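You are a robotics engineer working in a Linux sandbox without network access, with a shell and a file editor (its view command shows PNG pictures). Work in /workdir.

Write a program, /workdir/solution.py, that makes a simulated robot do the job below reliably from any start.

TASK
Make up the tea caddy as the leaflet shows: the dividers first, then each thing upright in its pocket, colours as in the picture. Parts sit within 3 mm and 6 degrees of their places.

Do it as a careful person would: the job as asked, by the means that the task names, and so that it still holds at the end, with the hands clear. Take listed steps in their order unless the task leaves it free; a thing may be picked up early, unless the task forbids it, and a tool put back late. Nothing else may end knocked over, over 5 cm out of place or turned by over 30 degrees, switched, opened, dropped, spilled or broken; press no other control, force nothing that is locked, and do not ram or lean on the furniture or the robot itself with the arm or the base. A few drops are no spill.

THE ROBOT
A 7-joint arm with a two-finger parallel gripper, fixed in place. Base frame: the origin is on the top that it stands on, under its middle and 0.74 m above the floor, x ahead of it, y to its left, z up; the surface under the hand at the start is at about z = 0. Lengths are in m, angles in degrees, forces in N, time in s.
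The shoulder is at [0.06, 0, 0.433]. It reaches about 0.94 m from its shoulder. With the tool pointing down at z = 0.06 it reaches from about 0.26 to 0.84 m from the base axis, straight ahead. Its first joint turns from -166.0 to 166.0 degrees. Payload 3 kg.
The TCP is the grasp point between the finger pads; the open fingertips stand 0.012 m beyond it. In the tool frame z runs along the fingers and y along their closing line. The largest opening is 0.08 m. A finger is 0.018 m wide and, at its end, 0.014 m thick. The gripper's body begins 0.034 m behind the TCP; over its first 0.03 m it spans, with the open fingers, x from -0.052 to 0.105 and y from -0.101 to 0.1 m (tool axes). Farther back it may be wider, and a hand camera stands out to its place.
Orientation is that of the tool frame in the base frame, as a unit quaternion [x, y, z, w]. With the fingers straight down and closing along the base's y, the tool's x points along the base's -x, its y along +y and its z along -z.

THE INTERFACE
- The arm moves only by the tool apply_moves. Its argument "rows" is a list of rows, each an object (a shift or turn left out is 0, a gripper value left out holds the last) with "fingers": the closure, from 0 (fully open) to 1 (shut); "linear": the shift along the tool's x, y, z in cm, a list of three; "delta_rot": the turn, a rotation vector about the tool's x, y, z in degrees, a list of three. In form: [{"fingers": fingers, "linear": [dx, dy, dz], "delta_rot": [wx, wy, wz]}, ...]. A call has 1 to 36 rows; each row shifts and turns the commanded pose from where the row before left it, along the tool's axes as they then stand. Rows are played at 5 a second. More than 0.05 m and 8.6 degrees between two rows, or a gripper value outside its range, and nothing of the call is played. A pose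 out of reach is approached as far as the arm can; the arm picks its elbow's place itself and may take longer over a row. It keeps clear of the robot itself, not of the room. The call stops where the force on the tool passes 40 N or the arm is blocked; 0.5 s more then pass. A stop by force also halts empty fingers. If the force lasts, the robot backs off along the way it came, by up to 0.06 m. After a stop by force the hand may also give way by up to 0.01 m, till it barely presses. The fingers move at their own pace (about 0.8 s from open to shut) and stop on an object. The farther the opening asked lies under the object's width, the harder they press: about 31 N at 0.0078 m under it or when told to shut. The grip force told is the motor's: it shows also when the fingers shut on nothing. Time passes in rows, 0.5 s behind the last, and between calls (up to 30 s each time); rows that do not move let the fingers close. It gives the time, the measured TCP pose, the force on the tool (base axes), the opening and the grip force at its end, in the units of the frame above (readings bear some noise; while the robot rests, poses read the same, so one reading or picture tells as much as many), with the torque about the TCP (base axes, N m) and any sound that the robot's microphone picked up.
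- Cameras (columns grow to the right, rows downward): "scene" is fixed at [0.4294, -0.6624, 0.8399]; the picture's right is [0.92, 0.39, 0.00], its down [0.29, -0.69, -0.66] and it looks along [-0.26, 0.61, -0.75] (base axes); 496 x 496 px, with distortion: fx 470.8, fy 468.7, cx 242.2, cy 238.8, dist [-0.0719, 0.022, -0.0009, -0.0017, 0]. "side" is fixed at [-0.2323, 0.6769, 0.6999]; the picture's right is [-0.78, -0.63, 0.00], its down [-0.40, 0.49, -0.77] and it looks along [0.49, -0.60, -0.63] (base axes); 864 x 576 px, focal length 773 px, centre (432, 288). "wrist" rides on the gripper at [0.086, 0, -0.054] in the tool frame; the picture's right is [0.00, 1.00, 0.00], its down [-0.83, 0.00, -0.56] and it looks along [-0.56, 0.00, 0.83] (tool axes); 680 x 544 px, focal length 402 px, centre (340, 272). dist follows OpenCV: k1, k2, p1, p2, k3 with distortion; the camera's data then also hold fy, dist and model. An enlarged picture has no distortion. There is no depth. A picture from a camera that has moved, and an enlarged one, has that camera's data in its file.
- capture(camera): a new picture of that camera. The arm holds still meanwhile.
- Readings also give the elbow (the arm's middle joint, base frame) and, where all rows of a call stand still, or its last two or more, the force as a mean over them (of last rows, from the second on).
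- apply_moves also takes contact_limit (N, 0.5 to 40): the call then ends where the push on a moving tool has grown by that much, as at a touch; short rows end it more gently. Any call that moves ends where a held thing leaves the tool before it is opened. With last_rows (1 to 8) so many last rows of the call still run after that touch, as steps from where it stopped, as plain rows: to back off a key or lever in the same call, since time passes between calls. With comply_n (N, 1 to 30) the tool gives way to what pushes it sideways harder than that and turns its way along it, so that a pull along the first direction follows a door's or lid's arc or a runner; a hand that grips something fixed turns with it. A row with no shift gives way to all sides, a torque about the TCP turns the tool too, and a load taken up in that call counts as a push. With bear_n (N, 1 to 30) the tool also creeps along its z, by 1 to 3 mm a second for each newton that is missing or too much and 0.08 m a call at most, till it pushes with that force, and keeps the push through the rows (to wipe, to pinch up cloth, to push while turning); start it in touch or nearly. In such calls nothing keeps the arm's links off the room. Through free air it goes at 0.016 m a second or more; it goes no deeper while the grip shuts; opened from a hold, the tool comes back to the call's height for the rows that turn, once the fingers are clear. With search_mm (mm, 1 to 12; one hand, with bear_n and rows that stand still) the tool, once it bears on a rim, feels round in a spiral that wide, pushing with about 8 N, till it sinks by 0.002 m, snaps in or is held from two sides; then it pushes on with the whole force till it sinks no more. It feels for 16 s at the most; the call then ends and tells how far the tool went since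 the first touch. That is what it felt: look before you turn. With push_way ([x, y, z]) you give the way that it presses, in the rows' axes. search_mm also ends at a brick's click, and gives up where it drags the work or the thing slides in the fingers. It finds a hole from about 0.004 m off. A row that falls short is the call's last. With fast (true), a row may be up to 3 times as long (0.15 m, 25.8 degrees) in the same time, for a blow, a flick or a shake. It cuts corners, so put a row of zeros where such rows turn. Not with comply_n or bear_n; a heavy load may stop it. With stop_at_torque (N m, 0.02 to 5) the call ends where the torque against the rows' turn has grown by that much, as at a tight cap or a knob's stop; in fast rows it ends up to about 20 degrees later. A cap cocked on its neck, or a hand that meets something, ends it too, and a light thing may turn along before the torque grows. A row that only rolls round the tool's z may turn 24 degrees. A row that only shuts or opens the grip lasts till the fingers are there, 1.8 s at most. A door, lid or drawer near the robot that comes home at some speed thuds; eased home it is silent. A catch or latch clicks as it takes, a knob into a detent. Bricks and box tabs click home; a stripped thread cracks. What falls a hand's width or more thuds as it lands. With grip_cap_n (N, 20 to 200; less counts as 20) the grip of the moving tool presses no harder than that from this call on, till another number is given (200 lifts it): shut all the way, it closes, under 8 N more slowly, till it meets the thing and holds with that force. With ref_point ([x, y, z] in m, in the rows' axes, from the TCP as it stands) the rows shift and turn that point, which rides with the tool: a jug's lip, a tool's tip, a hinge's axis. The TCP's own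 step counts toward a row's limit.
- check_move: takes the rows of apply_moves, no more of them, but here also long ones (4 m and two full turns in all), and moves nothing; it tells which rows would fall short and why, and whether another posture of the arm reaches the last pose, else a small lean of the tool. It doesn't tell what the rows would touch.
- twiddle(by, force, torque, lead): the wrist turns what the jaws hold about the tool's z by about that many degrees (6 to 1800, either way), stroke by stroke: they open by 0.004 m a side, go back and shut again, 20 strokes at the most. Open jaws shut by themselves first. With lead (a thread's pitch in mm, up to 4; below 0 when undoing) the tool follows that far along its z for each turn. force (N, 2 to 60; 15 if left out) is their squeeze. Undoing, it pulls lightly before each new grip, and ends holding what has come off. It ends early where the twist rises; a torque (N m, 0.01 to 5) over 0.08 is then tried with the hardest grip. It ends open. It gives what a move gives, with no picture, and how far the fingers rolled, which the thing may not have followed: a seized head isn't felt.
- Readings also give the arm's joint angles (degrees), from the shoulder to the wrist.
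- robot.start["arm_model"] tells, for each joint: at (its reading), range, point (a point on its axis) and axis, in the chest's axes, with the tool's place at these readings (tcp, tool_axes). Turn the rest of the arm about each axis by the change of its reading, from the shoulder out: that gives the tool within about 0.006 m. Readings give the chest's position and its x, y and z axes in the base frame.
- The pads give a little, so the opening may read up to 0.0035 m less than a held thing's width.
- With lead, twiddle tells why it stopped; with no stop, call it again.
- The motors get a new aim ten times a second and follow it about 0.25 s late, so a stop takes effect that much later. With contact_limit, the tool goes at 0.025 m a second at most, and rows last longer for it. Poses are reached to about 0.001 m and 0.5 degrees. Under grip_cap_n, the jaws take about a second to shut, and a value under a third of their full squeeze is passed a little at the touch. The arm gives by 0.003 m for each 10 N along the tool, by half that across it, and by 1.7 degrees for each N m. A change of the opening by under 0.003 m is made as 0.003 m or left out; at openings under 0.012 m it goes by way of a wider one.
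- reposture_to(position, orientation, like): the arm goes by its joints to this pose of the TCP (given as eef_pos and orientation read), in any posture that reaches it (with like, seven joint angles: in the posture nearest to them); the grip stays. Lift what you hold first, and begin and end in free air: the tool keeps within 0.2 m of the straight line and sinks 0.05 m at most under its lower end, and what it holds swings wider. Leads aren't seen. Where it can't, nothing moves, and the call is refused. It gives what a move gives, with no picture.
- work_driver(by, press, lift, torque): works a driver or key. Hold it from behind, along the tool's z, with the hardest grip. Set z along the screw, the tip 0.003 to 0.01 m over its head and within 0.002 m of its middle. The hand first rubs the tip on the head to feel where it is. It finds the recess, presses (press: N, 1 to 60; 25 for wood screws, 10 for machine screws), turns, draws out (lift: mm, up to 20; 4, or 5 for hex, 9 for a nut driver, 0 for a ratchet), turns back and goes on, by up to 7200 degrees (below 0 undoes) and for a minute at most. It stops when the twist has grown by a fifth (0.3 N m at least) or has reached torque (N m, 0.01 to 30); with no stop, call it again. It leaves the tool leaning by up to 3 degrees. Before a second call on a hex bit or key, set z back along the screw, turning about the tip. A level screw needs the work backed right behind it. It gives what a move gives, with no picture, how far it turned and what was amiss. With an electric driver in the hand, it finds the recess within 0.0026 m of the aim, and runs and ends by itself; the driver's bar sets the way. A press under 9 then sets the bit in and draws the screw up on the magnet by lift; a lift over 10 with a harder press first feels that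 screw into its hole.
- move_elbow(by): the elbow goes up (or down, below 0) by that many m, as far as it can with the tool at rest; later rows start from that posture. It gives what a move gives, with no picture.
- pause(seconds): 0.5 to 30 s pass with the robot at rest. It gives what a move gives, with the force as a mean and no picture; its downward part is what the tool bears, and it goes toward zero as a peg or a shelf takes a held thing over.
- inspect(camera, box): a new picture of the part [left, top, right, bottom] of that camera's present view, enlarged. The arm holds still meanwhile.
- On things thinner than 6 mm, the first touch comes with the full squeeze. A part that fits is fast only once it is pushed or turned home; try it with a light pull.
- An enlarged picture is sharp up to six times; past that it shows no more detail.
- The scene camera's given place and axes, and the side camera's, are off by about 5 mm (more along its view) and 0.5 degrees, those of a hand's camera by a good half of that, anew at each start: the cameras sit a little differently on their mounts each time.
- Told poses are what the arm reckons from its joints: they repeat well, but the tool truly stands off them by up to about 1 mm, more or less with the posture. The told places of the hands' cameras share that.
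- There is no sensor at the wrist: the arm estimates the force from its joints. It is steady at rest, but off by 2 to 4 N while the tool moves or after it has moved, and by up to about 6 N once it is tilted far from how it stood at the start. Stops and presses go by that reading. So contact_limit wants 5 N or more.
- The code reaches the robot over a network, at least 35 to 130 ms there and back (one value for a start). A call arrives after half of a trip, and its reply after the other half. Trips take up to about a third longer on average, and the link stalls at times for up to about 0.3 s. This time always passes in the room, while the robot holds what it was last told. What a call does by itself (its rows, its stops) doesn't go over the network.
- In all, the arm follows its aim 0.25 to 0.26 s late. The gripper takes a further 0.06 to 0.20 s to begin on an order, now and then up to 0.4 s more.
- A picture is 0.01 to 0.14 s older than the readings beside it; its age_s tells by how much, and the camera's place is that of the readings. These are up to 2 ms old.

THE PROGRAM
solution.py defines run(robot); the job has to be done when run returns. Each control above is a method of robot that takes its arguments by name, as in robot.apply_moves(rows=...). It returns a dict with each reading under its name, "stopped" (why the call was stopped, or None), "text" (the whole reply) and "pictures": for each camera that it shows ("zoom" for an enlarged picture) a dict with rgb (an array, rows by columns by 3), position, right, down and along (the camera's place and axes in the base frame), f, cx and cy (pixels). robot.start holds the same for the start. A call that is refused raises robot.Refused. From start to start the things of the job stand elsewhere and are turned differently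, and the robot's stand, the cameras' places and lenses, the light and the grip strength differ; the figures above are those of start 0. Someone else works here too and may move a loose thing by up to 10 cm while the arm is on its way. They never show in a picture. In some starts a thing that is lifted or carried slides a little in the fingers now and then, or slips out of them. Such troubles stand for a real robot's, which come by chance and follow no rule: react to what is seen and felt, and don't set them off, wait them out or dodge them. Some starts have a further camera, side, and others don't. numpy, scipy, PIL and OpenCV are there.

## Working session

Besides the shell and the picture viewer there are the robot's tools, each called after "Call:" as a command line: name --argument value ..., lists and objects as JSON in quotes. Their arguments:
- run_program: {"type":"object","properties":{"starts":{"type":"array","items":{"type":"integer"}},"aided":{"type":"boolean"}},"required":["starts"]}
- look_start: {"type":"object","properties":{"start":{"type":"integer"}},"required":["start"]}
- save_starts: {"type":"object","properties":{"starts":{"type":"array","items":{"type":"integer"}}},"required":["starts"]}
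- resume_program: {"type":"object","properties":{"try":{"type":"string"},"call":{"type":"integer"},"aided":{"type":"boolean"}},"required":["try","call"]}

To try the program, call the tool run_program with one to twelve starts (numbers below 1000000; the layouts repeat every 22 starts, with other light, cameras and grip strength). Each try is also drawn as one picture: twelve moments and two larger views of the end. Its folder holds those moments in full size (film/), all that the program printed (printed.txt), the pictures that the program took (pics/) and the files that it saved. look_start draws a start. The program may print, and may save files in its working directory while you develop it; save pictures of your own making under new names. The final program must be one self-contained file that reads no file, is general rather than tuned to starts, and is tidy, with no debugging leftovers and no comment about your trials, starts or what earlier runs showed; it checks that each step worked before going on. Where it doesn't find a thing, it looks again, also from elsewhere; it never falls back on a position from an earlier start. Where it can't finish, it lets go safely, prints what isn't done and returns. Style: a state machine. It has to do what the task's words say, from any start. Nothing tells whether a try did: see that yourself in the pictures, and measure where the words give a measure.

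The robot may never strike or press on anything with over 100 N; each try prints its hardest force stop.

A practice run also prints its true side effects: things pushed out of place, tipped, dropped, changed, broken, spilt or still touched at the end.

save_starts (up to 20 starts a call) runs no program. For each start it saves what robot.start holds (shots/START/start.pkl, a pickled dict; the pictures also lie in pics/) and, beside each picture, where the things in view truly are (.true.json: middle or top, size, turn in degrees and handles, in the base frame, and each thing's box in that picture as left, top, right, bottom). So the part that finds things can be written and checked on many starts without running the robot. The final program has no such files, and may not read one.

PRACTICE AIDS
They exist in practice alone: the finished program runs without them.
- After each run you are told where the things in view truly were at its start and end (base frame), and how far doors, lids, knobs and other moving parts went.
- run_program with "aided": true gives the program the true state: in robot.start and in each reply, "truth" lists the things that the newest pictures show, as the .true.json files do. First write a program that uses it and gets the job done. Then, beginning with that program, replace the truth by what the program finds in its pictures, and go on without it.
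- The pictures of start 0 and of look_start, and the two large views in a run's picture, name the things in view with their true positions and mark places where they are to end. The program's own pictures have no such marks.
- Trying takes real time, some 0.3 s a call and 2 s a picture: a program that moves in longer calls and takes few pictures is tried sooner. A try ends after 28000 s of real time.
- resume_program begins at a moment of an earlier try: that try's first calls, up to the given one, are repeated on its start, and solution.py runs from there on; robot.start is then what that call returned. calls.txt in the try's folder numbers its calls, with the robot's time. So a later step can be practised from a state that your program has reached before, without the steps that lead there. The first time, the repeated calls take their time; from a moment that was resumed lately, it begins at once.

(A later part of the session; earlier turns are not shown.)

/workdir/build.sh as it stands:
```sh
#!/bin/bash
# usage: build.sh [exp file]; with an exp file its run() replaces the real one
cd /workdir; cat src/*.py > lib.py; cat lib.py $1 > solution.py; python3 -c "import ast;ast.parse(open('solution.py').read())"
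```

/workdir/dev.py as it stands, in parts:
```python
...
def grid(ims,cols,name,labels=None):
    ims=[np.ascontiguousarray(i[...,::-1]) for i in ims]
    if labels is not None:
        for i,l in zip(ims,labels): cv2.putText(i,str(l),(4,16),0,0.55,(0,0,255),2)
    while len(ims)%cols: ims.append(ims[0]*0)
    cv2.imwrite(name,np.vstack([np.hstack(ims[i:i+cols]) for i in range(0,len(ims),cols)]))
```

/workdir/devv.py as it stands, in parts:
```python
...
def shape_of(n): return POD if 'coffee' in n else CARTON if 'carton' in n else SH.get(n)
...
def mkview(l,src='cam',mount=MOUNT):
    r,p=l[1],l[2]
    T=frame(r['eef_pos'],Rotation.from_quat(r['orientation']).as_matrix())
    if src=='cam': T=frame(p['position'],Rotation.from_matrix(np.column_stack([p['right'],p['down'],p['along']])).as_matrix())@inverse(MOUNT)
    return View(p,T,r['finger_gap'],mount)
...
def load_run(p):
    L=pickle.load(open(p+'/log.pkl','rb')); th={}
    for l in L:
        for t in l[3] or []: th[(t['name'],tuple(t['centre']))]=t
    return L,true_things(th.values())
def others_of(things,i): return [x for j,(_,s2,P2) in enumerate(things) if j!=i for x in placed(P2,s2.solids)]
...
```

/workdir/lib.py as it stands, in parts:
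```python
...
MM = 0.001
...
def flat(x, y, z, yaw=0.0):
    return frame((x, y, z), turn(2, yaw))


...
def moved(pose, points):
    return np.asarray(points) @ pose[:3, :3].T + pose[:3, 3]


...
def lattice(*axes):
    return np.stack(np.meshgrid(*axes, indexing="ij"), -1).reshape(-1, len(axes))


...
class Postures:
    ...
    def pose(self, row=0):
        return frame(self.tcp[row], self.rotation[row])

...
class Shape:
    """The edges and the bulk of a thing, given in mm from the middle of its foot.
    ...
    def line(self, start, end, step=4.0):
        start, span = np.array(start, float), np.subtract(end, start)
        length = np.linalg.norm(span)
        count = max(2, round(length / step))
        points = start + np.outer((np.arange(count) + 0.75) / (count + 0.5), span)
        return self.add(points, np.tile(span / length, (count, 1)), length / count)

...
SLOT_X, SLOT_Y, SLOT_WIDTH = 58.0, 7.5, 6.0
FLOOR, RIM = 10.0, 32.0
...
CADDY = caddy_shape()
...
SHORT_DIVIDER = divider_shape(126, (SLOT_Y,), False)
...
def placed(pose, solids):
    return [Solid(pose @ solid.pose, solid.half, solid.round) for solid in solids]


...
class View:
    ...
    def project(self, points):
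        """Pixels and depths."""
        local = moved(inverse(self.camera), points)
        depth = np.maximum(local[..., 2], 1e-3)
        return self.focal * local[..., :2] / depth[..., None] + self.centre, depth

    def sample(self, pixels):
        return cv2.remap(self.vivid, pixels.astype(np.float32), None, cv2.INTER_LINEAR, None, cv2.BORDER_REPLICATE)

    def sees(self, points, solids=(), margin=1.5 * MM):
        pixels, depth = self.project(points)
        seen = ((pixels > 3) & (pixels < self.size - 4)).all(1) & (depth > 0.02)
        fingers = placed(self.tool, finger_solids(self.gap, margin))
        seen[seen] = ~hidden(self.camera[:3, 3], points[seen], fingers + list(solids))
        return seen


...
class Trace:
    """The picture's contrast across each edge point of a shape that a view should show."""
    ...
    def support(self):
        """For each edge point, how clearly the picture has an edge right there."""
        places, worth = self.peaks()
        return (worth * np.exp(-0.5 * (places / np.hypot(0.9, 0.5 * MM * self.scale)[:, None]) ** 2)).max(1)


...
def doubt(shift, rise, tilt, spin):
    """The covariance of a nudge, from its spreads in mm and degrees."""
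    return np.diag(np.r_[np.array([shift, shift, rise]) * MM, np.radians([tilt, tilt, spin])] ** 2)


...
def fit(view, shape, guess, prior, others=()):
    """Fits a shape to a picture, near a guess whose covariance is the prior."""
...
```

```bash
cd /workdir && cat dev.py devv.py tdet.py exp/common.py exp/e5.py summ2.py && python3 summ2.py
```

```text
import pickle,json,glob,os,numpy as np,cv2
def load_start(s): return pickle.load(open(f'shots/{s}/start.pkl','rb'))
def truth(s):
    th={}
    for f in glob.glob(f'shots/{s}/pics/*.true.json'):
        for t in json.load(open(f))['things']: th[(t['name'],tuple(t['centre']))]=t
    return list(th.values())
def loadpic(png):
    p=json.load(open(png[:-4]+'.json')); p={k:(np.array(v) if isinstance(v,list) else v) for k,v in p.items()}
    p['rgb']=cv2.imread(png)[...,::-1].copy(); return p
def proj(p,X):
    X=np.asarray(X,float); d=X-p['position']
    z=d@p['along']; x=d@p['right']/z; y=d@p['down']/z
    if 'dist' in p:
        k1,k2,p1,p2,k3=p['dist']; r=x*x+y*y; g=1+k1*r+k2*r*r+k3*r**3
        x,y=x*g+2*p1*x*y+p2*(r+2*x*x),y*g+p1*(r+2*y*y)+2*p2*x*y
    return np.stack([p['f']*x+p['cx'],p.get('fy',p['f'])*y+p['cy']],-1)
def ray(p,uv):
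    x=(uv[0]-p['cx'])/p['f']; y=(uv[1]-p['cy'])/p.get('fy',p['f'])
    if 'dist' in p:
        x,y=cv2.undistortPoints(np.array([[[x,y]]],float),np.eye(3),np.array(p['dist'],float))[0,0]
    d=p['along']+x*p['right']+y*p['down']; return d/np.linalg.norm(d)
def hit(p,uv,z):
    d=ray(p,uv); return p['position']+d*(z-p['position'][2])/d[2]
def tri(obs):
    A=np.zeros((3,3));b=np.zeros(3)
    for p,uv in obs:
        d=ray(p,uv); M=np.eye(3)-np.outer(d,d); A+=M; b+=M@p['position']
    return np.linalg.solve(A,b)
def rect(p,o,ex,ey,w,h,res):
    u,v=np.meshgrid(np.arange(w)*res,np.arange(h)*res)
    X=np.asarray(o)+u[...,None]*np.asarray(ex)+v[...,None]*np.asarray(ey)
    m=(proj(p,X)-0.5).astype(np.float32)
    return cv2.remap(p['rgb'],m[...,0],m[...,1],cv2.INTER_CUBIC)
def grid(ims,cols,name,labels=None):
    ims=[np.ascontiguousarray(i[...,::-1]) for i in ims]
    if labels is not None:
        for i,l in zip(ims,labels): cv2.putText(i,str(l),(4,16),0,0.55,(0,0,255),2)
    while len(ims)%cols: ims.append(ims[0]*0)
    cv2.imwrite(name,np.vstack([np.hstack(ims[i:i+cols]) for i in range(0,len(ims),cols)]))
from dev import *
import dev
from lib import *
np.set_printoptions(precision=2,suppress=True,linewidth=170)
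SH={'tea caddy':CADDY,'long divider':LONG_DIVIDER,'short divider':SHORT_DIVIDER,'pod block':BLOCK,'sugar pot':POT,'sugar pot lid':LID,'tea cup':CUP}
def shape_of(n): return POD if 'coffee' in n else CARTON if 'carton' in n else SH.get(n)
def true_things(T):
    return [[t['name'],shape_of(t['name']),flat(*t['centre'][:2],t['foot_top_z'][0],t['yaw'])] for t in T if shape_of(t['name']) is not None]
def mkview(l,src='cam',mount=MOUNT):
    r,p=l[1],l[2]
    T=frame(r['eef_pos'],Rotation.from_quat(r['orientation']).as_matrix())
    if src=='cam': T=frame(p['position'],Rotation.from_matrix(np.column_stack([p['right'],p['down'],p['along']])).as_matrix())@inverse(MOUNT)
    return View(p,T,r['finger_gap'],mount)
def overlay(v,things,gain=0.6,up=1):
    im=(255*(v.image/255)**gain).astype(np.uint8); im=cv2.resize(im,None,fx=up,fy=up,interpolation=cv2.INTER_CUBIC)
    for i,(n,s,P) in enumerate(things):
        oth=[x for j,(_,s2,P2) in enumerate(things) if j!=i for x in placed(P2,s2.solids)]
        t=Trace(v,s,P,oth,0.002)
        if t.count:
            for (u,w),c in zip(t.pixels,t.support()): cv2.circle(im,(int(((u+.5)*up-.5)*16),int(((w+.5)*up-.5)*16)),16,(0,255,0) if c>0.3 else (255,0,0),-1,cv2.LINE_AA,4)
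    return im

U=np.array([1000]*3+[57.3]*3)
def load_run(p):
    L=pickle.load(open(p+'/log.pkl','rb')); th={}
    for l in L:
        for t in l[3] or []: th[(t['name'],tuple(t['centre']))]=t
    return L,true_things(th.values())
def others_of(things,i): return [x for j,(_,s2,P2) in enumerate(things) if j!=i for x in placed(P2,s2.solids)]
def calib(L,things,src,rounds=2,mount=MOUNT):
    things=[list(t) for t in things]
    for k in range(rounds):
        views=[mkview(l,src,mount) for l in L]; S=[]
        for i,(n,s,P) in enumerate(things):
            o=others_of(things,i)
            g=[fit(v,s,P,doubt(3.5,2,0.4,1.5) if k==0 else doubt(1,1,0.2,0.4),o) for v in views]
            S.append([x for x in g if x.support>0.35 and x.length>0.06])
        mount,P=adjust(mount,S,[t[2] for t in things],[doubt(5,0.7,0.1,2)]*len(things))
        for t,p in zip(things,P): t[2]=p
    return mount,things,S
from devv import *
import time,sys
K=[('tea caddy',CADDY,BROWN),('leaflet',LEAFLET,ANY),('tub',TUB,TEAL),('pod block',BLOCK,BROWN),('sugar pot',POT,WHITE),('sugar pot lid',LID,BAMBOO),('long divider',LONG_DIVIDER,BAMBOO),('short divider',SHORT_DIVIDER,BAMBOO),('short divider',SHORT_DIVIDER,BAMBOO),
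('tea cup',CUP,WHITE),('tea cup',CUP,WHITE),('breakfast tea carton',CARTON,RED),('camomile tea carton',CARTON,YELLOW),('mint tea carton',CARTON,GREEN),('jasmine tea carton',CARTON,BLUE),('gold coffee pod',POD,GOLD),('purple coffee pod',POD,PURPLE),('teal coffee pod',POD,TEAL)]
for p in sorted(glob.glob(sys.argv[1] if len(sys.argv)>1 else 'runs/011_*')):
    L,T=load_run(p); m,_=pickle.load(open(p+'/cal.pkl','rb')); views=[mkview(l,'cam') for l in L[:4]]; found=[]; t0=time.time(); out=[]
    for n,s,c in K:
        oth=others_of(found,-1)
        def allowed(xy):
            r=np.hypot(*xy.T); return (r<0.9)&(r>0.15)&(least_gap(oth+[STAND],np.c_[xy,np.full(len(xy),0.008)])>0.004)
        F=detect(views,s,c,oth,allowed,5 if s is CADDY else 2)
        if s is CADDY:
            for v in views: v.mount=m
        if not F: out.append(n+' MISSING'); continue
        cr,g=F[0]; P=g[0].pose; found.append([n,s,P])
        err=lambda P: min([distance(P,t[2])[0] for t in T if t[0]==n],default=distance(P,found[-1][2])[0]); e=err(P)
        fal=max([c for c,g in F if err(g[0].pose)>0.015],default=-1)
        out.append('%s %.1f'%(n[:5],cr)+('/%.1f'%fal if fal>0 else '')+(' BAD %.0f'%(e*1000) if e>(0.012 if s is CADDY else 0.005) else '')+(' (%.3f %.3f %.3f %.0f)'%(*P[:3,3],yaw_of(P)) if n in('leaflet','tub') else ''))
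    print(p[-2:],'%.0fs'%(time.time()-t0),'; '.join(out))
import pickle
def camera_pose(c,yaw,lean=CAMERA_LEAN):
    T=pointing_down((0,0,0),yaw,lean); return shifted(T,np.array(c)-T[:3,:3]@CAMERA_AT)
class Exp:
    def __init__(s,robot): s.robot=robot; s.r=robot.start; s.log=[]; s.tr={t['name']:t for t in robot.start.get('truth',[])}
    def cur(s): return frame(s.r['eef_pos'],Rotation.from_quat(s.r['orientation']).as_matrix())
    def line(s,T,step=0.04,fingers=None,**k):
        A=s.cur(); w=Rotation.from_matrix(A[:3,:3].T@T[:3,:3]).as_rotvec(); d,a=distance(A,T); n=int(max(d/step,a/8))+1
        rows=[{'linear':((A[:3,:3]@Rotation.from_rotvec(w*i/n).as_matrix()).T@(T[:3,3]-A[:3,3])/n*100).tolist(),'delta_rot':np.degrees(w/n).tolist()} for i in range(n)]
        if fingers is not None: rows[0]['fingers']=fingers
        s.r=s.robot.apply_moves(rows=rows,**k)
        if s.r['stopped']: print('stopped',s.r['stopped'])
    def grip(s,f,**k):
        s.r=s.robot.apply_moves(rows=[{'fingers':f}],**k); print('grip',f,s.r['finger_gap'],s.r['grasp_force'],s.r['stopped'])
    def rep(s,T,more=[]):
        q,c=good_postures([T]+more,[]); q0=np.array(s.r['joint angles'])
        for i in np.argsort(c+np.linalg.norm(q-q0,axis=1))[:6]:
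            try:
                s.r=s.robot.reposture_to(position=T[:3,3].tolist(),orientation=Rotation.from_matrix(T[:3,:3]).as_quat().tolist(),like=q[i].tolist()); return True
            except s.robot.Refused as e: print('refused',np.round(q[i]),e)
        print('no posture',T[:3,3]); return False
    def shot(s,tag,box=None):
        r=s.robot.capture(camera='wrist') if box is None else s.robot.inspect(camera='wrist',box=box)
        p=r['pictures']['wrist' if box is None else 'zoom']; s.log.append((tag,{k:v for k,v in s.r.items() if k not in('pictures','truth')},p,r.get('truth')))
    def zoom(s,tag,P,w):
        T=s.cur(); c=moved(T,CAMERA_AT); ax=T[:3,:3]@np.array([[0,1,0],[-0.827,0,-0.562],[-0.562,0,0.827]]).T
        d=(np.array(P)-c)@ax; u,v=340+402.3*d[0]/d[2],272+402.3*d[1]/d[2]; h=w/2/d[2]*402.3
        s.shot(tag,[max(0,u-h),max(0,v-h*0.8),min(680,u+h),min(544,v+h*0.8)])
    def up(s): T=s.cur(); s.line(shifted(T,[0,0,0.42-T[2,3]]))
    def save(s): pickle.dump(s.log,open('log.pkl','wb'))
def run(robot):
    e=Exp(robot); e.up()
    def look(tag,c,yaw,lean=34):
        if e.rep(camera_pose(np.array(c)+0.004*Z,yaw,lean)): e.line(camera_pose(c,yaw,lean)); e.shot(tag)
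    for az in (-63,-21,21,63): look('survey',turn(2,az)@np.array([0.44,0,0.62]),az)
    tr={}
    for l in e.log:
        for t in l[3]: tr.setdefault(t['name'],[]).append(t)
    S=np.mean([t['centre'] for t in tr['short divider']],0); yaw=tr['short divider'][0]['yaw']+90
    look('notch',S+turn(2,yaw)@np.array([-0.07,0,0.3]),yaw,25)
    look('notch',S+turn(2,yaw)@np.array([0.16,0,0.24]),yaw+180,5)
    e.line(shifted(e.cur(),0.12*Z))
    C=np.array(tr['tea caddy'][0]['centre']); az=np.degrees(np.arctan2(C[1],C[0]))
    for a in (180,90,0,-90): look('caddy',[C[0]+0.04,C[1],0.36],az+a,34 if a==0 else 25)
    C=np.mean([t['centre'] for k,v in tr.items() if 'carton' in k or 'coffee' in k for t in v],0); az=np.degrees(np.arctan2(C[1],C[0]))
    look('tray',[C[0],C[1],0.38],az)
    e.save()
import pickle,json,glob,os,numpy as np,cv2
for s in sorted(int(x) for x in os.listdir('shots')):
    th={}
    for f in glob.glob(f'shots/{s}/pics/*.true.json'):
        for t in json.load(open(f))['things']:
            th[(t['name'],tuple(t['centre']))]=t
    ab={'breakfast tea carton':'R','camomile tea carton':'Y','jasmine tea carton':'B','mint tea carton':'G','gold coffee pod':'g','purple coffee pod':'p','teal coffee pod':'t','long divider':'L','short divider':'S','pod block':'blk','sugar pot':'pot','sugar pot lid':'lid','tea caddy':'CAD','tea cup':'cup'}
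    print(s,' '.join(f"{ab.get(k[0],k[0])}({int(round(t['centre'][0]*1000))},{int(round(t['centre'][1]*1000))}"+(f",{int(t['yaw'])}" if ab.get(k[0]) not in('g','p','t','cup') else '')+(f" T{t['tilt']}" if t['tilt'] else '')+")" for k,t in sorted(th.items(),key=lambda kv:list(ab).index(kv[0][0]) if kv[0][0] in ab else 99)))
0 R(188,-327,-164) Y(370,-159,-90) B(370,-223,-90) G(276,-336,84) g(102,-414) p(375,-364) t(134,-297) L(390,355,-90) S(340,420,-90) S(290,420,-90) blk(210,417,-90) pot(210,285,-90) lid(310,285,-90) CAD(282,48,-87) cup(269,-150) cup(273,-260)
1 R(335,-295,14) Y(370,-159,-90) B(370,-223,-90) G(370,-351,-90) g(114,-304) p(242,-357) t(298,-363) L(390,355,-90) S(340,420,-90) S(290,420,-90) blk(210,417,-90) pot(210,285,-90) lid(310,285,-90) CAD(288,46,-85) cup(245,-183) cup(273,-260)
2 R(370,-187,-90) Y(370,-59,-90) B(370,-123,-90) G(321,-244,0) g(186,-216) p(110,-192) t(257,-264) L(386,471,-87) S(333,533,-87) S(283,531,-87) blk(203,524,-87) pot(210,392,-87) lid(310,388,-111 T1) CAD(241,161,-88) cup(282,-47) cup(298,-173)
3 R(370,-337,-90) Y(370,-209,-90) B(370,-273,-90) G(370,-401,-90) g(113,-329) p(202,-383) t(262,-403) L(390,305,-90) S(340,370,-90) S(290,370,-90) blk(210,367,-90) pot(210,235,-90) lid(310,235,-90) CAD(319,0,89) cup(284,-197) cup(273,-310)
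4 R(206,-336,31) Y(370,-159,-90) B(370,-223,-90) G(373,-340,-123) g(271,-351) p(190,-255) t(113,-303) L(390,355,-90) S(340,420,-90) S(290,420,-90) blk(210,417,-90) pot(210,285,-90) lid(308,273,-177) CAD(295,43,-83) cup(273,-170) cup(261,-241)
5 R(352,-235,67) Y(370,-109,-90) B(370,-173,-90) G(370,-301,-90) g(123,-250) p(294,-307) t(195,-303) L(390,405,-90) S(340,470,-90) S(290,470,-90) blk(210,467,-90) pot(210,335,-90) lid(310,335,-90) CAD(262,106,-86) cup(273,-120) cup(273,-210)
6 R(257,-629,69) Y(370,-459,-90) B(370,-523,-90) G(347,-644,22) g(190,-655) p(190,-555) t(118,-678) L(390,55,-90) S(340,120,-90) S(290,120,-90) blk(210,117,-90) pot(210,-15,-90) lid(310,-15,-90) CAD(261,-252,-92) cup(229,-449) cup(273,-560)
7 R(248,-244,-98) Y(370,-59,-90) B(370,-123,-90) G(385,-257,31) g(317,-251) p(110,-262) t(111,-169) L(390,455,-90) S(340,520,-90) S(290,520,-90) blk(210,517,-90) pot(210,385,-90) lid(310,385,-90) CAD(284,155,-92) cup(255,-66) cup(273,-160)
8 R(358,-266,179) Y(370,-59,-90) B(370,-123,-90) G(290,-258,10) g(239,-266) p(177,-171) L(390,455,-90) S(340,520,-90) S(290,520,-90) blk(210,517,-90) pot(210,385,-90) lid(310,385,-90) CAD(298,151,-94) cup(273,-70) cup(273,-160) tea caddy leaflet(550,108,-89)
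9 R(380,-434,159) Y(370,-259,-90) B(370,-323,-90) G(178,-409,-14) g(298,-438) p(112,-423) t(127,-492) L(381,274,-87) S(327,336,-87) S(277,333,-87) blk(198,326,-87) pot(205,194,-87) lid(305,200,-87) CAD(315,-56,81) cup(273,-270) cup(273,-360)
10 R(370,-187,-90) Y(370,-59,-90) B(370,-123,-90) G(300,-257,-79) g(123,-268) p(190,-155) t(111,-204) L(388,472,-88) S(337,536,-88) S(287,535,-88) blk(207,530,-88) pot(210,398,-88) lid(310,400,-88) CAD(308,143,95) cup(273,-70) cup(251,-162)
11 R(334,-334,176) Y(370,-159,-90) B(370,-223,-90) G(264,-372,85) g(190,-318) p(110,-387) t(125,-253) L(384,379,-88) S(332,442,-88) S(282,440,-88) blk(202,435,-88) pot(206,303,-88) lid(306,306,-88) CAD(305,45,-98) cup(241,-166) cup(273,-260)
12 R(381,-191,-160) Y(370,-59,-90) B(370,-123,-90) G(207,-269,-81) g(123,-258) p(290,-265) t(213,-192) L(390,455,-90) S(340,520,-90) S(290,520,-90) blk(210,517,-90) pot(210,385,-90) lid(310,385,-90) CAD(303,165,-90) cup(273,-70) cup(273,-160)
13 R(116,-262,-70) Y(370,-59,-90) B(370,-123,-90) G(355,-206,-98) g(190,-255) p(278,-226) t(190,-205) L(390,455,-90) S(340,520,-90) S(290,520,-90) blk(210,517,-90) pot(210,385,-90) lid(310,385,-90) CAD(319,156,-86) cup(244,-51) cup(273,-160)
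14 R(129,-394,-135) Y(220,-303,-135) B(175,-349,-135) G(74,-442,-162) g(35,-389) p(-43,-208) t(-2,-272) L(598,46,-135) S(608,127,-135) S(573,163,-135) blk(514,217,-135) pot(421,124,-135) lid(492,35,-123 T1) CAD(280,-73,-130) cup(144,-243) cup(93,-327)
15 R(370,-337,-90) Y(370,-209,-90) B(370,-273,-90) G(370,-401,-90) g(112,-412) p(242,-396) t(113,-321) L(390,305,-90) S(340,370,-90) S(290,370,-90) blk(210,367,-90) pot(210,235,-90) lid(310,235,-90) CAD(295,-5,-86) cup(240,-221) cup(273,-310)
16 R(370,-387,-90) Y(370,-259,-90) B(370,-323,-90) G(265,-452,178) g(112,-355) p(190,-355) t(334,-456) L(390,255,-90) S(340,320,-90) S(290,320,-90) blk(210,317,-90) pot(210,185,-90) lid(310,185,-90) CAD(281,-55,-83) cup(273,-270) cup(262,-360)
17 R(364,-406,114) Y(370,-259,-90) B(370,-323,-90) G(120,-392,137) g(384,-468) p(306,-468) t(114,-471) L(390,255,-90) S(340,320,-90) S(290,320,-90) blk(210,317,-90) pot(210,185,-90) lid(310,185,-90) CAD(272,-53,-79) cup(269,-258) cup(273,-360)
18 R(370,-287,-90) Y(370,-159,-90) B(370,-223,-90) G(343,-355,39) g(245,-373) p(207,-315) t(177,-376) L(390,355,-90) S(340,420,-90) S(290,420,-90) blk(210,417,-90) pot(210,285,-90) lid(310,285,-90) CAD(295,50,-91) cup(239,-166) cup(296,-264)
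19 R(239,-264,-166) Y(370,-59,-90) B(370,-123,-90) G(362,-238,-33) g(178,-241) p(112,-231) t(300,-232) L(386,465,-87) S(333,528,-87) S(283,525,-87) blk(203,519,-87) pot(209,387,-87) lid(309,391,-87) CAD(252,144,-86) cup(238,-58) cup(273,-160)
20 R(276,-263,-110) Y(370,-59,-90) B(370,-123,-90) G(370,-251,-90) g(369,-195) p(209,-194) t(115,-216) L(389,451,-90) S(340,516,-90) S(290,517,-90) blk(210,514,-90) pot(209,382,-90) lid(309,381,-90) CAD(267,145,-95) cup(273,-70) cup(273,-160)
21 R(129,-394,-135) Y(220,-303,-135) B(175,-349,-135) G(84,-439,-135) g(36,-380) p(-4,-288) t(-51,-220) L(598,46,-135) S(608,127,-135) S(573,163,-135) blk(514,217,-135) pot(421,124,-135) lid(491,53,-135) CAD(308,-85,45) cup(157,-235) cup(86,-329)
22 R(188,-327,-164) Y(370,-159,-90) B(370,-223,-90) G(276,-336,84) g(102,-414) p(375,-364) t(134,-297) L(390,355,-90) S(340,420,-90) S(290,420,-90) blk(210,417,-90) pot(210,285,-90) lid(310,285,-90) CAD(282,48,-87) cup(269,-150) cup(273,-260)
23 R(335,-295,14) Y(370,-159,-90) B(370,-223,-90) G(370,-351,-90) g(114,-304) p(242,-357) t(298,-363) L(390,355,-90) S(340,420,-90) S(290,420,-90) blk(210,417,-90) pot(210,285,-90) lid(310,285,-90) CAD(288,46,-85) cup(245,-183) cup(273,-260)
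24 R(370,-187,-90) Y(370,-59,-90) B(370,-123,-90) G(321,-244,0) g(186,-216) p(110,-192) t(257,-264) L(386,471,-87) S(333,533,-87) S(283,531,-87) blk(204,524,-87) pot(210,392,-87) lid(310,388,-111 T1) CAD(241,161,-88) cup(282,-47) cup(298,-173)
25 R(370,-337,-90) Y(370,-209,-90) B(370,-273,-90) G(370,-401,-90) g(113,-329) p(202,-383) t(262,-403) L(390,305,-90) S(340,370,-90) S(290,370,-90) blk(210,367,-90) pot(210,235,-90) lid(310,235,-90) CAD(319,0,89) cup(284,-197) cup(273,-310)
44 R(188,-327,-164) Y(370,-159,-90) B(370,-223,-90) G(276,-336,84) g(102,-414) p(375,-364) t(134,-297) L(390,355,-90) S(340,420,-90) S(290,420,-90) blk(210,417,-90) pot(210,285,-90) lid(310,285,-90) CAD(282,48,-87) cup(269,-150) cup(273,-260)
45 R(335,-295,14) Y(370,-159,-90) B(370,-223,-90) G(370,-351,-90) g(114,-304) p(242,-357) t(298,-363) L(390,355,-90) S(340,420,-90) S(290,420,-90) blk(210,417,-90) pot(210,285,-90) lid(310,285,-90) CAD(288,46,-85) cup(245,-183) cup(273,-260)
```

View /workdir/start0/pics/000_scene.png

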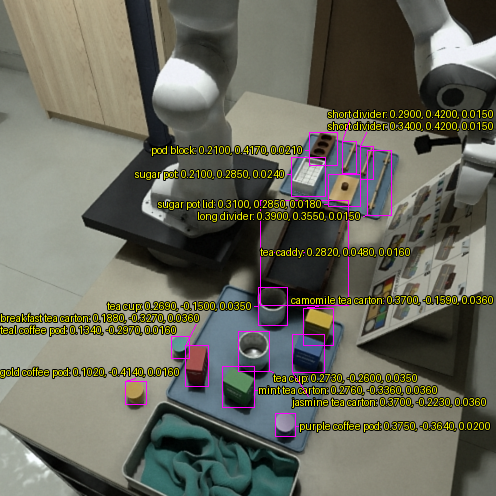

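View /workdir/start0/pics/000_side.png

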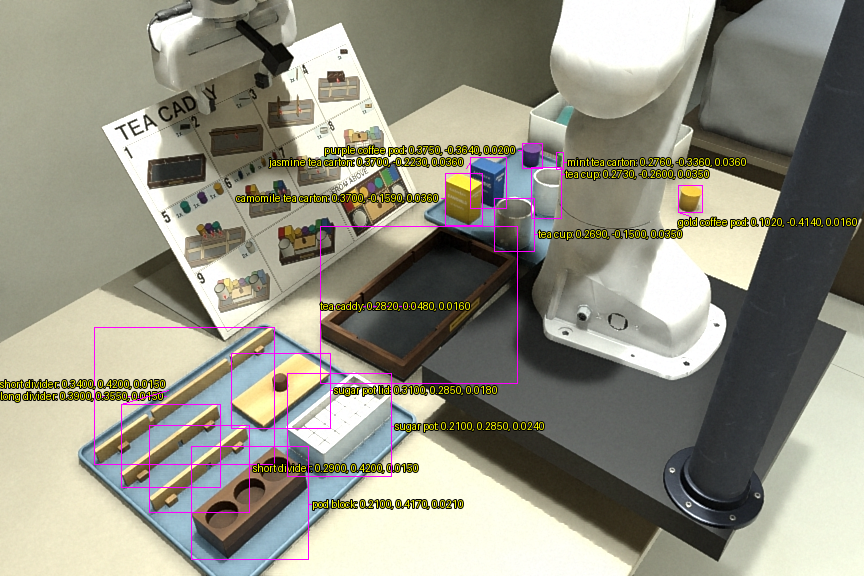

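```bash
cd /workdir && ./build.sh && (python3 tplan.py 0.042 2 5 14 16 17 19 20 > /tmp/a.txt & python3 tplan.py 0 0 1 3 4 7 8 10 13 > /tmp/b.txt; wait; cat /tmp/a.txt /tmp/b.txt)
```

```text
2 16s lon 105 L-0 10; lef 254 L-0 00; rig 241 L-0 00; pod 154 L12 00; gol 217 L-0 01; pur 302 L-12 11; tea 291 L12 00; red 226 L-0 11; yel 220 L-0 00; blu 231 L-0 10; gree NONE pick 9 put 9; sug 151 L-0 01; lid 133 L-0 11; lef 357 L-0 01; rig 405 L-0 01
5 16s lon 86 L-0 11; lef 190 L-0 00; rig 213 L-0 00; pod 152 L-0 00; gol 147 L-0 00; pur 326 L-12 00; tea 146 L12 01; red 113 L-0 01; yel 235 L-0 00; blu 235 L-0 11; gre 187 L-0 01; sug 195 L-0 11; lid 122 L-0 11; lef 291 L-0 01; rig 333 L-0 01
14 16s lon 90 L-0 01; lef 202 L-0 00; rig 202 L-0 00; pod 157 L12 00; gol 310 L-0 01; pur 205 L-0 10; tea 123 L-0 00; red 233 L-0 00; yel 205 L-0 00; blu 199 L-0 00; gre 206 L-0 01; sug 174 L-0 11; lid 117 L-0 11; lef 298 L-0 01; rig 357 L-0 01
16 17s lon 73 L-0 11; lef 191 L-0 10; rig 175 L-0 01; pod 203 L12 10; gol 127 L-0 01; pur 214 L-12 00; tea 333 L-0 11; red 177 L-0 01; yel 200 L-0 01; blu 109 L-0 10; gre 143 L-0 11; sug 279 L-0 11; lid 123 L12 00; lef 354 L-0 01; rig 320 L-0 00
17 18s lon 74 L-0 11; lef 210 L-0 10; rig 166 L-0 01; pod 163 L-0 00; gol 325 L-0 11; pur 228 L-0 11; tea 254 L12 00; red 175 L-0 11; yel 181 L-0 01; blu 104 L-0 10; gre 153 L-0 01; sug 298 L-0 11; lid 139 L12 01; lef 439 L-0 01; rig 323 L-0 10
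19 15s lon 102 L-0 11; lef 242 L-0 00; rig 237 L-0 00; pod 159 L12 00; gol 272 L12 00; pur 274 L-0 00; tea 377 L-0 00; red 209 L-0 10; yel 230 L-0 00; blu 239 L-0 00; gre 190 L12 01; sug 142 L-0 01; lid 108 L-0 11; left NONE pick 23 put 8; rig 313 L-0 01
20 15s lon 127 L-0 11; lef 238 L-0 00; rig 212 L-0 00; pod 126 L12 00; gol 272 L-0 11; pur 261 L-0 10; tea 229 L-0 10; red 127 L-0 11; yel 173 L-0 00; blu 246 L-0 00; gre 183 L-0 01; sug 166 L-0 01; lid 115 L-0 01; lef 365 L-0 01; rig 315 L-0 11
0 18s lon 133 L-0 11; lef 224 L-0 00; rig 332 L-0 00; pod 87 L-0 00; gol 138 L-0 11; pur 158 L-0 11; tea 213 L12 00; red 204 L12 11; yel 237 L12 11; blu 164 L-0 10; gre 153 L-0 01; sug 373 L-0 01; lid 234 L12 01; lef 278 L-0 01; rig 477 L-0 11
1 16s lon 122 L-0 11; lef 217 L-0 00; rig 245 L-0 00; pod 94 L-0 01; gol 141 L-0 00; pur 169 L-0 11; tea 271 L-0 11; red 305 L12 11; yel 240 L-0 0X; blu 177 L-0 00; gre 172 L-0 01; sug 353 L-0 01; lid 227 L12 01; lef 293 L-0 01; rig 422 L-0 11
3 19s lon 96 L-0 11; lef 226 L-0 01; rig 170 L-0 10; pod 148 L-0 00; gol 172 L12 01; pur 228 L12 11; tea 241 L-0 11; red 137 L-0 11; yel 181 L-0 01; blu 131 L-0 00; gre 154 L-0 11; sug 289 L-0 01; lid 84 L12 00; lef 341 L-0 01; rig 312 L-0 01
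4 19s lon 105 L-0 11; lef 215 L-0 00; rig 222 L-0 00; pod 106 L-0 01; gol 303 L-0 11; pur 251 L12 00; tea 150 L-0 00; red 189 L12 1X; yel 248 L-0 11; blu 192 L-0 00; gre 184 L-0 01; sug 312 L-0 01; lid 224 L12 01; lef 292 L-0 01; rig 343 L-0 01
7 16s lon 97 L-0 10; lef 250 L-0 00; rig 253 L-0 00; pod 158 L12 00; gol 316 L-0 01; pur 154 L-0 00; teal NONE pick 0 put 101; red 149 L12 01; yel 225 L-0 00; blu 220 L-0 10; gre 176 L-0 11; sug 158 L-0 01; lid 165 L-0 11; lef 473 L-0 01; rig 405 L-0 01
8 16s lon 114 L-0 11; lef 247 L-0 00; rig 228 L-0 00; pod 143 L12 00; gol 295 L12 00; purp NONE pick 0 put 110; tea 123 L-0 00; red 66 L-0 11; yel 201 L-0 00; blu 233 L-0 10; gre 228 L12 01; sug 142 L-0 01; lid 105 L-0 11; lef 374 L-0 01; rig 361 L-0 11
10 15s lon 102 L-0 11; lef 220 L-0 01; rig 230 L-0 10; pod 111 L-0 00; gol 140 L-0 00; purp NONE pick 0 put 104; tea 316 L-0 10; red 199 L-0 11; yel 219 L-0 01; blu 241 L-12 00; gre 158 L12 00; sug 154 L12 01; lid 117 L12 10; lef 310 L-0 01; rig 282 L-0 01
13 17s lon 139 L12 11; lef 229 L-0 10; rig 193 L-0 01; pod 118 L12 00; gol 199 L12 01; pur 307 L12 11; tea 255 L-0 00; red 165 L-0 01; yel 173 L-0 00; blu 237 L-0 00; gre 218 L-0 01; sug 167 L-0 01; lid 121 L12 10; lef 554 L-0 0X; rig 259 L-0 11
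```

```bash
cd /workdir && cat > /tmp/t1.py <<'EOF'
from devv import *
def cmark():
    s=Shape((268,137,32),360)
    for side in (-1,1):
        for ch in (-3,3):
            s.line((side*125,SLOT_Y+ch,RIM),(side*129,SLOT_Y+ch,RIM),2).line((side*125,SLOT_Y+ch,RIM-1),(side*125,SLOT_Y+ch,FLOOR+4),4)
        s.line((side*129,SLOT_Y-3,RIM),(side*129,SLOT_Y+3,RIM),2)
    s.solids=CADDY.solids
    return s
def dmark():
    s=Shape((126,5,22),360)
    for y in (-2.4,2.4):
        for ch in (-3,3): s.line((SLOT_Y+ch,y,1),(SLOT_Y+ch,y,10.5),2)
        s.line((SLOT_Y-3,y,11),(SLOT_Y+3,y,11),2)
    s.solids=SHORT_DIVIDER.solids
    return s
CM,DM=cmark(),dmark()
crops=[]
for p in sorted(glob.glob('runs/011_*')):
    L,T=load_run(p); m,T2=pickle.load(open(p+'/cal.pkl','rb'))
    for i,(n,s,P) in enumerate(T2):
        if n not in('tea caddy','short divider'): continue
        out=[]
        for l in L:
            v=mkview(l,'cam',m); o=others_of(T2,i); f=fit(v,s,P,doubt(1,1,0.2,0.4),o); r=[]
            for yaw in (0,180):
                t=Trace(v,CM if s is CADDY else DM,f.pose@flat(0,0,0,yaw),o,0.002)
                r.append(t.support().sum() if t.count else 0)
            if max(r)>0: out.append('%s %.1f/%.1f'%(l[0][:2],*r))
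            if l[0]=='notch' and s is not CADDY and len(crops)<32:
                u,w=v.project(moved(P,[0,0,0.011]))[0].astype(int); u=np.clip(u,40,640);w=np.clip(w,30,514)
                crops.append(cv2.resize((255*(v.image[w-30:w+30,u-40:u+40]/255)**0.7).astype(np.uint8),None,fx=2,fy=2,interpolation=cv2.INTER_CUBIC))
        print(p[-2:],n[:5],' '.join(out))
grid(crops,8,'v/notch.png')
EOF
python3 - < /tmp/t1.py
```

```text
Traceback (most recent call last):
  File "<stdin>", line 21, in <module>
ValueError: not enough values to unpack (expected 3, got 2)
```

View /workdir/v/notch.png

```text
The path /workdir/v/notch.png does not exist. Please provide a valid path.
```

```bash
cd /workdir && python3 -c "
import pickle;m,T=pickle.load(open('runs/011_start24/cal.pkl','rb'));print(T[0])" && sed -i "s/m,T2=pickle.load(open(p+'\/cal.pkl','rb'))/m,T2=pickle.load(open(p+'\/cal.pkl','rb')); T2=[[n,shape_of(n),P] for n,P in T2]/" /tmp/t1.py && python3 - < /tmp/t1.py
```

```text
('tea caddy', array([[ 2.91839660e-02,  9.99567138e-01,  3.71932486e-03,
         2.41759604e-01],
       [-9.99573317e-01,  2.91792129e-02,  1.32587995e-03,
         1.60747680e-01],
       [ 1.21677906e-03, -3.75643232e-03,  9.99992204e-01,
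        -2.24523303e-04],
       [ 0.00000000e+00,  0.00000000e+00,  0.00000000e+00,
         1.00000000e+00]]))
24 tea c su 5.0/2.1 su 18.9/5.3 su 20.0/11.3 su 17.8/4.8 no 6.4/2.5 ca 25.5/8.6 ca 27.7/8.0 ca 26.3/8.4 tr 4.9/2.5
24 short su 9.5/10.0 su 2.0/7.4 no 6.8/2.5 no 13.7/4.9
24 short su 3.3/3.3 su 1.8/1.9 no 0.9/0.9 no 19.5/4.6 ca 0.1/0.0
25 tea c su 4.6/1.8 su 18.1/4.5 su 20.4/5.0 su 5.8/2.2 no 4.1/2.3 ca 26.3/6.4 ca 27.2/5.6 ca 25.4/7.6 tr 5.3/2.2
25 short su 8.4/8.7 su 8.4/8.6 su 1.3/0.8 no 12.6/3.1 no 15.1/4.3
25 short su 2.7/2.3 su 2.5/2.2 su 1.5/1.6 no 1.0/0.7 no 20.0/4.4
28 tea c su 15.9/5.5 su 15.8/1.7 su 12.2/4.2 no 6.3/1.5 ca 22.5/9.8 ca 26.7/8.4 ca 23.5/10.9 ca 22.0/8.5 tr 5.4/1.7
28 short su 3.4/2.9 su 9.0/8.8 su 2.5/2.4 su 4.2/5.2 no 2.6/1.0 no 15.7/7.3 ca 8.7/0.5
28 short su 2.4/0.0 su 3.1/2.7 su 1.5/1.3 su 5.0/4.8 no 0.7/0.8 no 18.8/6.3
29 tea c su 4.5/0.8 su 18.9/2.9 su 13.6/1.4 su 18.1/3.4 no 4.9/2.6 no 3.8/2.3 ca 25.0/8.4 ca 26.9/5.5 ca 27.4/6.0 tr 4.7/2.4
29 short su 8.0/8.6 su 1.6/3.4 no 5.3/2.9 no 13.1/5.3
29 short su 2.9/2.8 su 2.1/1.9 no 1.0/0.7 no 19.0/5.3 ca 9.0/0.0
31 tea c su 17.5/3.5 su 17.1/3.1 su 19.1/3.4 su 5.1/1.0 ca 22.3/8.3 ca 26.5/6.6 ca 22.9/10.0 tr 4.0/1.4
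31 short su 11.0/11.5 su 2.5/7.5 su 0.9/1.1 no 5.3/1.5 no 13.9/6.8
31 short su 4.2/4.4 su 2.7/2.4 su 2.2/1.9 no 0.7/0.8 no 19.6/9.4
36 tea c su 20.7/4.2 su 16.6/9.6 su 18.1/5.2 su 5.7/0.4 no 6.8/1.3 ca 18.2/6.8 ca 20.7/5.7 ca 19.3/7.2 tr 5.9/2.0
36 short su 9.9/9.6 su 6.0/2.9 su 6.6/2.6 no 0.8/1.4 no 9.7/6.1
36 short su 3.0/3.0 su 2.0/1.9 su 13.1/1.4 no 0.8/0.8 no 19.6/3.9 ca 23.9/6.1
39 tea c su 9.9/1.1 su 15.9/2.9 su 15.7/4.2 su 1.9/0.5 no 5.5/1.1 ca 20.3/7.3 ca 24.5/5.8 ca 20.4/6.2 tr 5.2/1.3
39 short su 10.2/10.7 su 2.6/2.6 su 0.8/1.0 no 4.1/1.9 no 6.0/5.7
39 short su 3.6/3.8 su 2.7/2.7 su 2.1/2.2 no 0.8/0.7 no 17.9/5.6
43 tea c su 19.0/4.3 su 16.0/1.1 su 19.1/2.4 su 7.9/4.2 no 5.3/2.3 no 6.5/3.2 ca 21.0/4.7 ca 20.7/4.1 ca 19.8/4.3 tr 4.6/1.6
43 short su 10.2/10.7 su 3.9/5.6 su 12.3/2.8 no 4.5/1.4 no 12.1/3.2 ca 5.1/4.9
43 short su 3.8/3.8 su 1.9/1.4 su 11.8/1.3 no 0.5/0.5 no 19.8/2.4 ca 19.7/19.7 ca 15.1/0.0
```

View /workdir/v/notch.png

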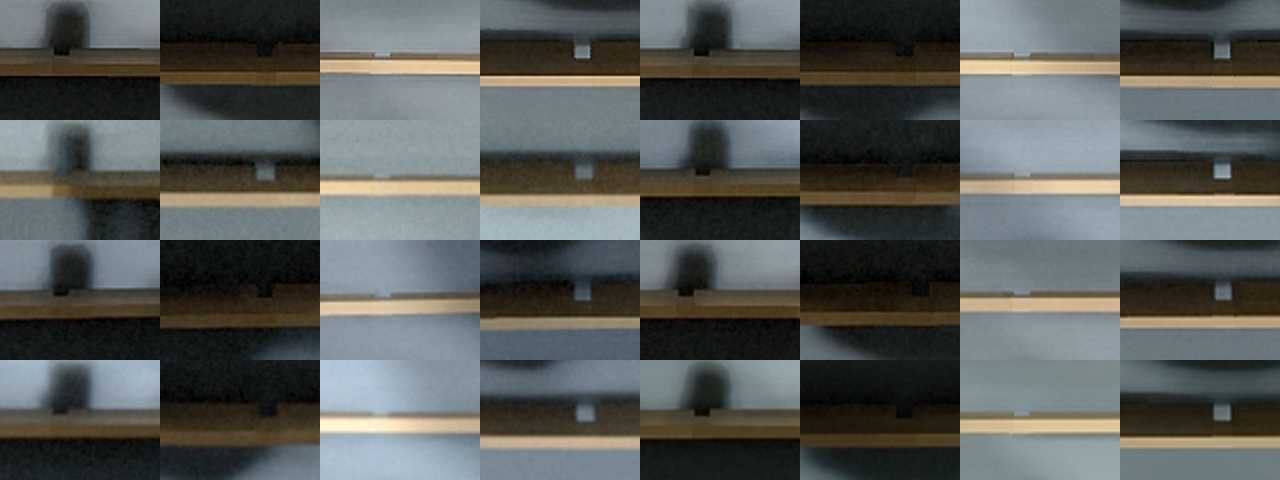

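```bash
cd /workdir && cat > /tmp/t1.py <<'EOF'
from devv import *
def gaps(shape):
    if shape is CADDY:
        return [lattice([s*125.2],SLOT_Y+np.array([-1,0,1]),[17,21,25,29])*MM for s in(-1,1)]+[lattice(s*np.array([126.3,127,127.7]),SLOT_Y+np.array([-1,0,1]),[32])*MM for s in(-1,1)],6*MM*Y
    return [lattice(SLOT_Y+np.array([-1,0,1]),[s*2.5],[2.5,4.5,6.5,8.5])*MM for s in(-1,1)],6*MM*X
def ev(view,shape,pose,others):
    G,step=gaps(shape); tot=[]
    for g in G:
        spots=np.array([[moved(pose@flat(0,0,0,yaw),g+k*step) for k in(-1,0,1)] for yaw in(0,180)])
        if shape is CADDY: spots[1]=[moved(pose,(g+k*step)*(1,-1,1)) for k in(-1,0,1)]
        else: spots[1]=[moved(pose,(g+k*step)*(-1,1,1)) for k in(-1,0,1)]
        if not view.sees(spots.reshape(-1,3),placed(pose,shape.solids)+others).all(): continue
        c=view.sample(view.project(spots.reshape(6,-1,3))[0]).mean(1).reshape(2,3,3)
        d=np.minimum(np.linalg.norm(c[:,1]-c[:,0],axis=1),np.linalg.norm(c[:,1]-c[:,2],axis=1))/(c.mean()+18)
        tot.append(d)
    return tot
for p in sorted(glob.glob('runs/011_*')):
    L,T=load_run(p); m,T2=pickle.load(open(p+'/cal.pkl','rb')); T2=[[n,shape_of(n),P] for n,P in T2]
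    for i,(n,s,P) in enumerate(T2):
        if n not in('tea caddy','short divider'): continue
        out=[]
        for l in L:
            v=mkview(l,'cam',m); o=others_of(T2,i); f=fit(v,s,P,doubt(1,1,0.2,0.4),o); r=ev(v,s,f.pose,o)
            if r: out.append('%s %.2f/%.2f'%(l[0][:2],*np.sum(r,0)))
        print(p[-2:],n[:5],' '.join(out))
EOF
python3 - < /tmp/t1.py
```

```text
24 tea c su 0.33/0.05 su 2.73/0.17 su 4.68/0.36 su 2.12/0.33 no 0.51/0.11 ca 2.75/0.19 ca 4.29/0.23 ca 4.14/0.17 tr 0.43/0.10
24 short su 0.08/0.19 su 1.05/0.09 no 0.80/0.05 no 0.53/0.04
24 short su 0.18/0.05 su 0.38/0.03 no 0.86/0.06 no 2.41/0.03
25 tea c su 0.28/0.24 su 2.74/0.19 su 3.23/0.19 su 0.42/0.07 ca 3.48/0.18 ca 4.13/0.23 ca 2.64/0.26 tr 0.32/0.07
25 short su 0.18/0.07 su 0.06/0.08 su 0.98/0.12 no 0.76/0.11 no 0.51/0.06
25 short su 0.45/0.03 su 0.17/0.03 su 0.71/0.01 no 0.72/0.04 no 2.59/0.04
28 tea c su 1.71/0.43 su 2.87/0.18 su 1.50/0.20 no 0.82/0.11 ca 3.23/0.22 ca 4.37/0.57 ca 3.35/0.31 ca 3.13/0.25 tr 0.37/0.03
28 short su 0.06/0.02 su 0.13/0.08 su 0.12/0.04 su 0.26/0.07 no 0.53/0.09 no 1.73/0.03
28 short su 0.16/0.05 su 0.13/0.12 su 0.23/0.03 no 0.55/0.02 no 1.60/0.05
29 tea c su 0.34/0.02 su 2.37/0.16 su 4.00/0.16 su 2.27/0.24 no 0.42/0.09 ca 3.07/0.22 ca 4.03/0.19 ca 4.14/0.23 tr 0.42/0.05
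29 short su 0.07/0.02 su 0.14/0.12 no 0.73/0.17 no 0.52/0.08
29 short su 0.11/0.02 su 0.38/0.08 no 0.54/0.03 no 3.06/0.03
31 tea c su 2.13/0.19 su 3.72/0.13 su 2.33/0.23 su 0.34/0.06 ca 2.83/0.30 ca 3.38/0.20 ca 2.27/0.30 tr 0.31/0.06
31 short su 0.07/0.05 su 0.04/0.05 su 0.58/0.03 no 0.65/0.06 no 0.61/0.04
31 short su 0.12/0.05 su 0.14/0.07 su 0.39/0.04 no 0.60/0.06 no 1.94/0.06
36 tea c su 2.59/0.16 su 3.33/0.29 su 1.72/0.20 su 0.59/0.06 no 1.26/0.15 ca 3.21/0.23 ca 4.23/0.16 ca 2.71/0.25 tr 0.54/0.03
36 short su 0.10/0.06 su 0.14/0.28 su 0.03/0.03 no 0.22/0.02 no 0.09/0.10
36 short su 0.09/0.03 su 0.55/0.12 su 0.62/0.03 no 0.71/0.01 no 2.46/0.04
39 tea c su 0.33/0.05 su 1.86/0.31 su 2.12/0.10 su 0.17/0.10 no 0.35/0.09 ca 2.50/0.26 ca 3.65/0.23 ca 2.92/0.31 tr 0.41/0.02
39 short su 0.04/0.03 su 0.04/0.04 su 0.37/0.02 no 0.61/0.12 no 0.72/0.03
39 short su 0.08/0.04 su 0.12/0.02 su 0.17/0.04 no 0.40/0.07 no 2.16/0.04
43 tea c su 2.46/0.14 su 3.50/0.21 su 1.69/0.55 su 0.86/0.06 no 0.58/0.07 no 0.69/0.08 ca 2.95/0.30 ca 4.16/0.25 ca 4.09/0.15 tr 0.32/0.06
43 short su 0.03/0.04 su 0.81/0.26 su 0.60/0.02 no 1.02/0.07 no 0.34/0.06 ca 0.07/0.05
43 short su 0.09/0.07 su 0.33/0.05 su 0.59/0.01 no 0.55/0.01 no 2.57/0.01 ca 0.04/0.07
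```

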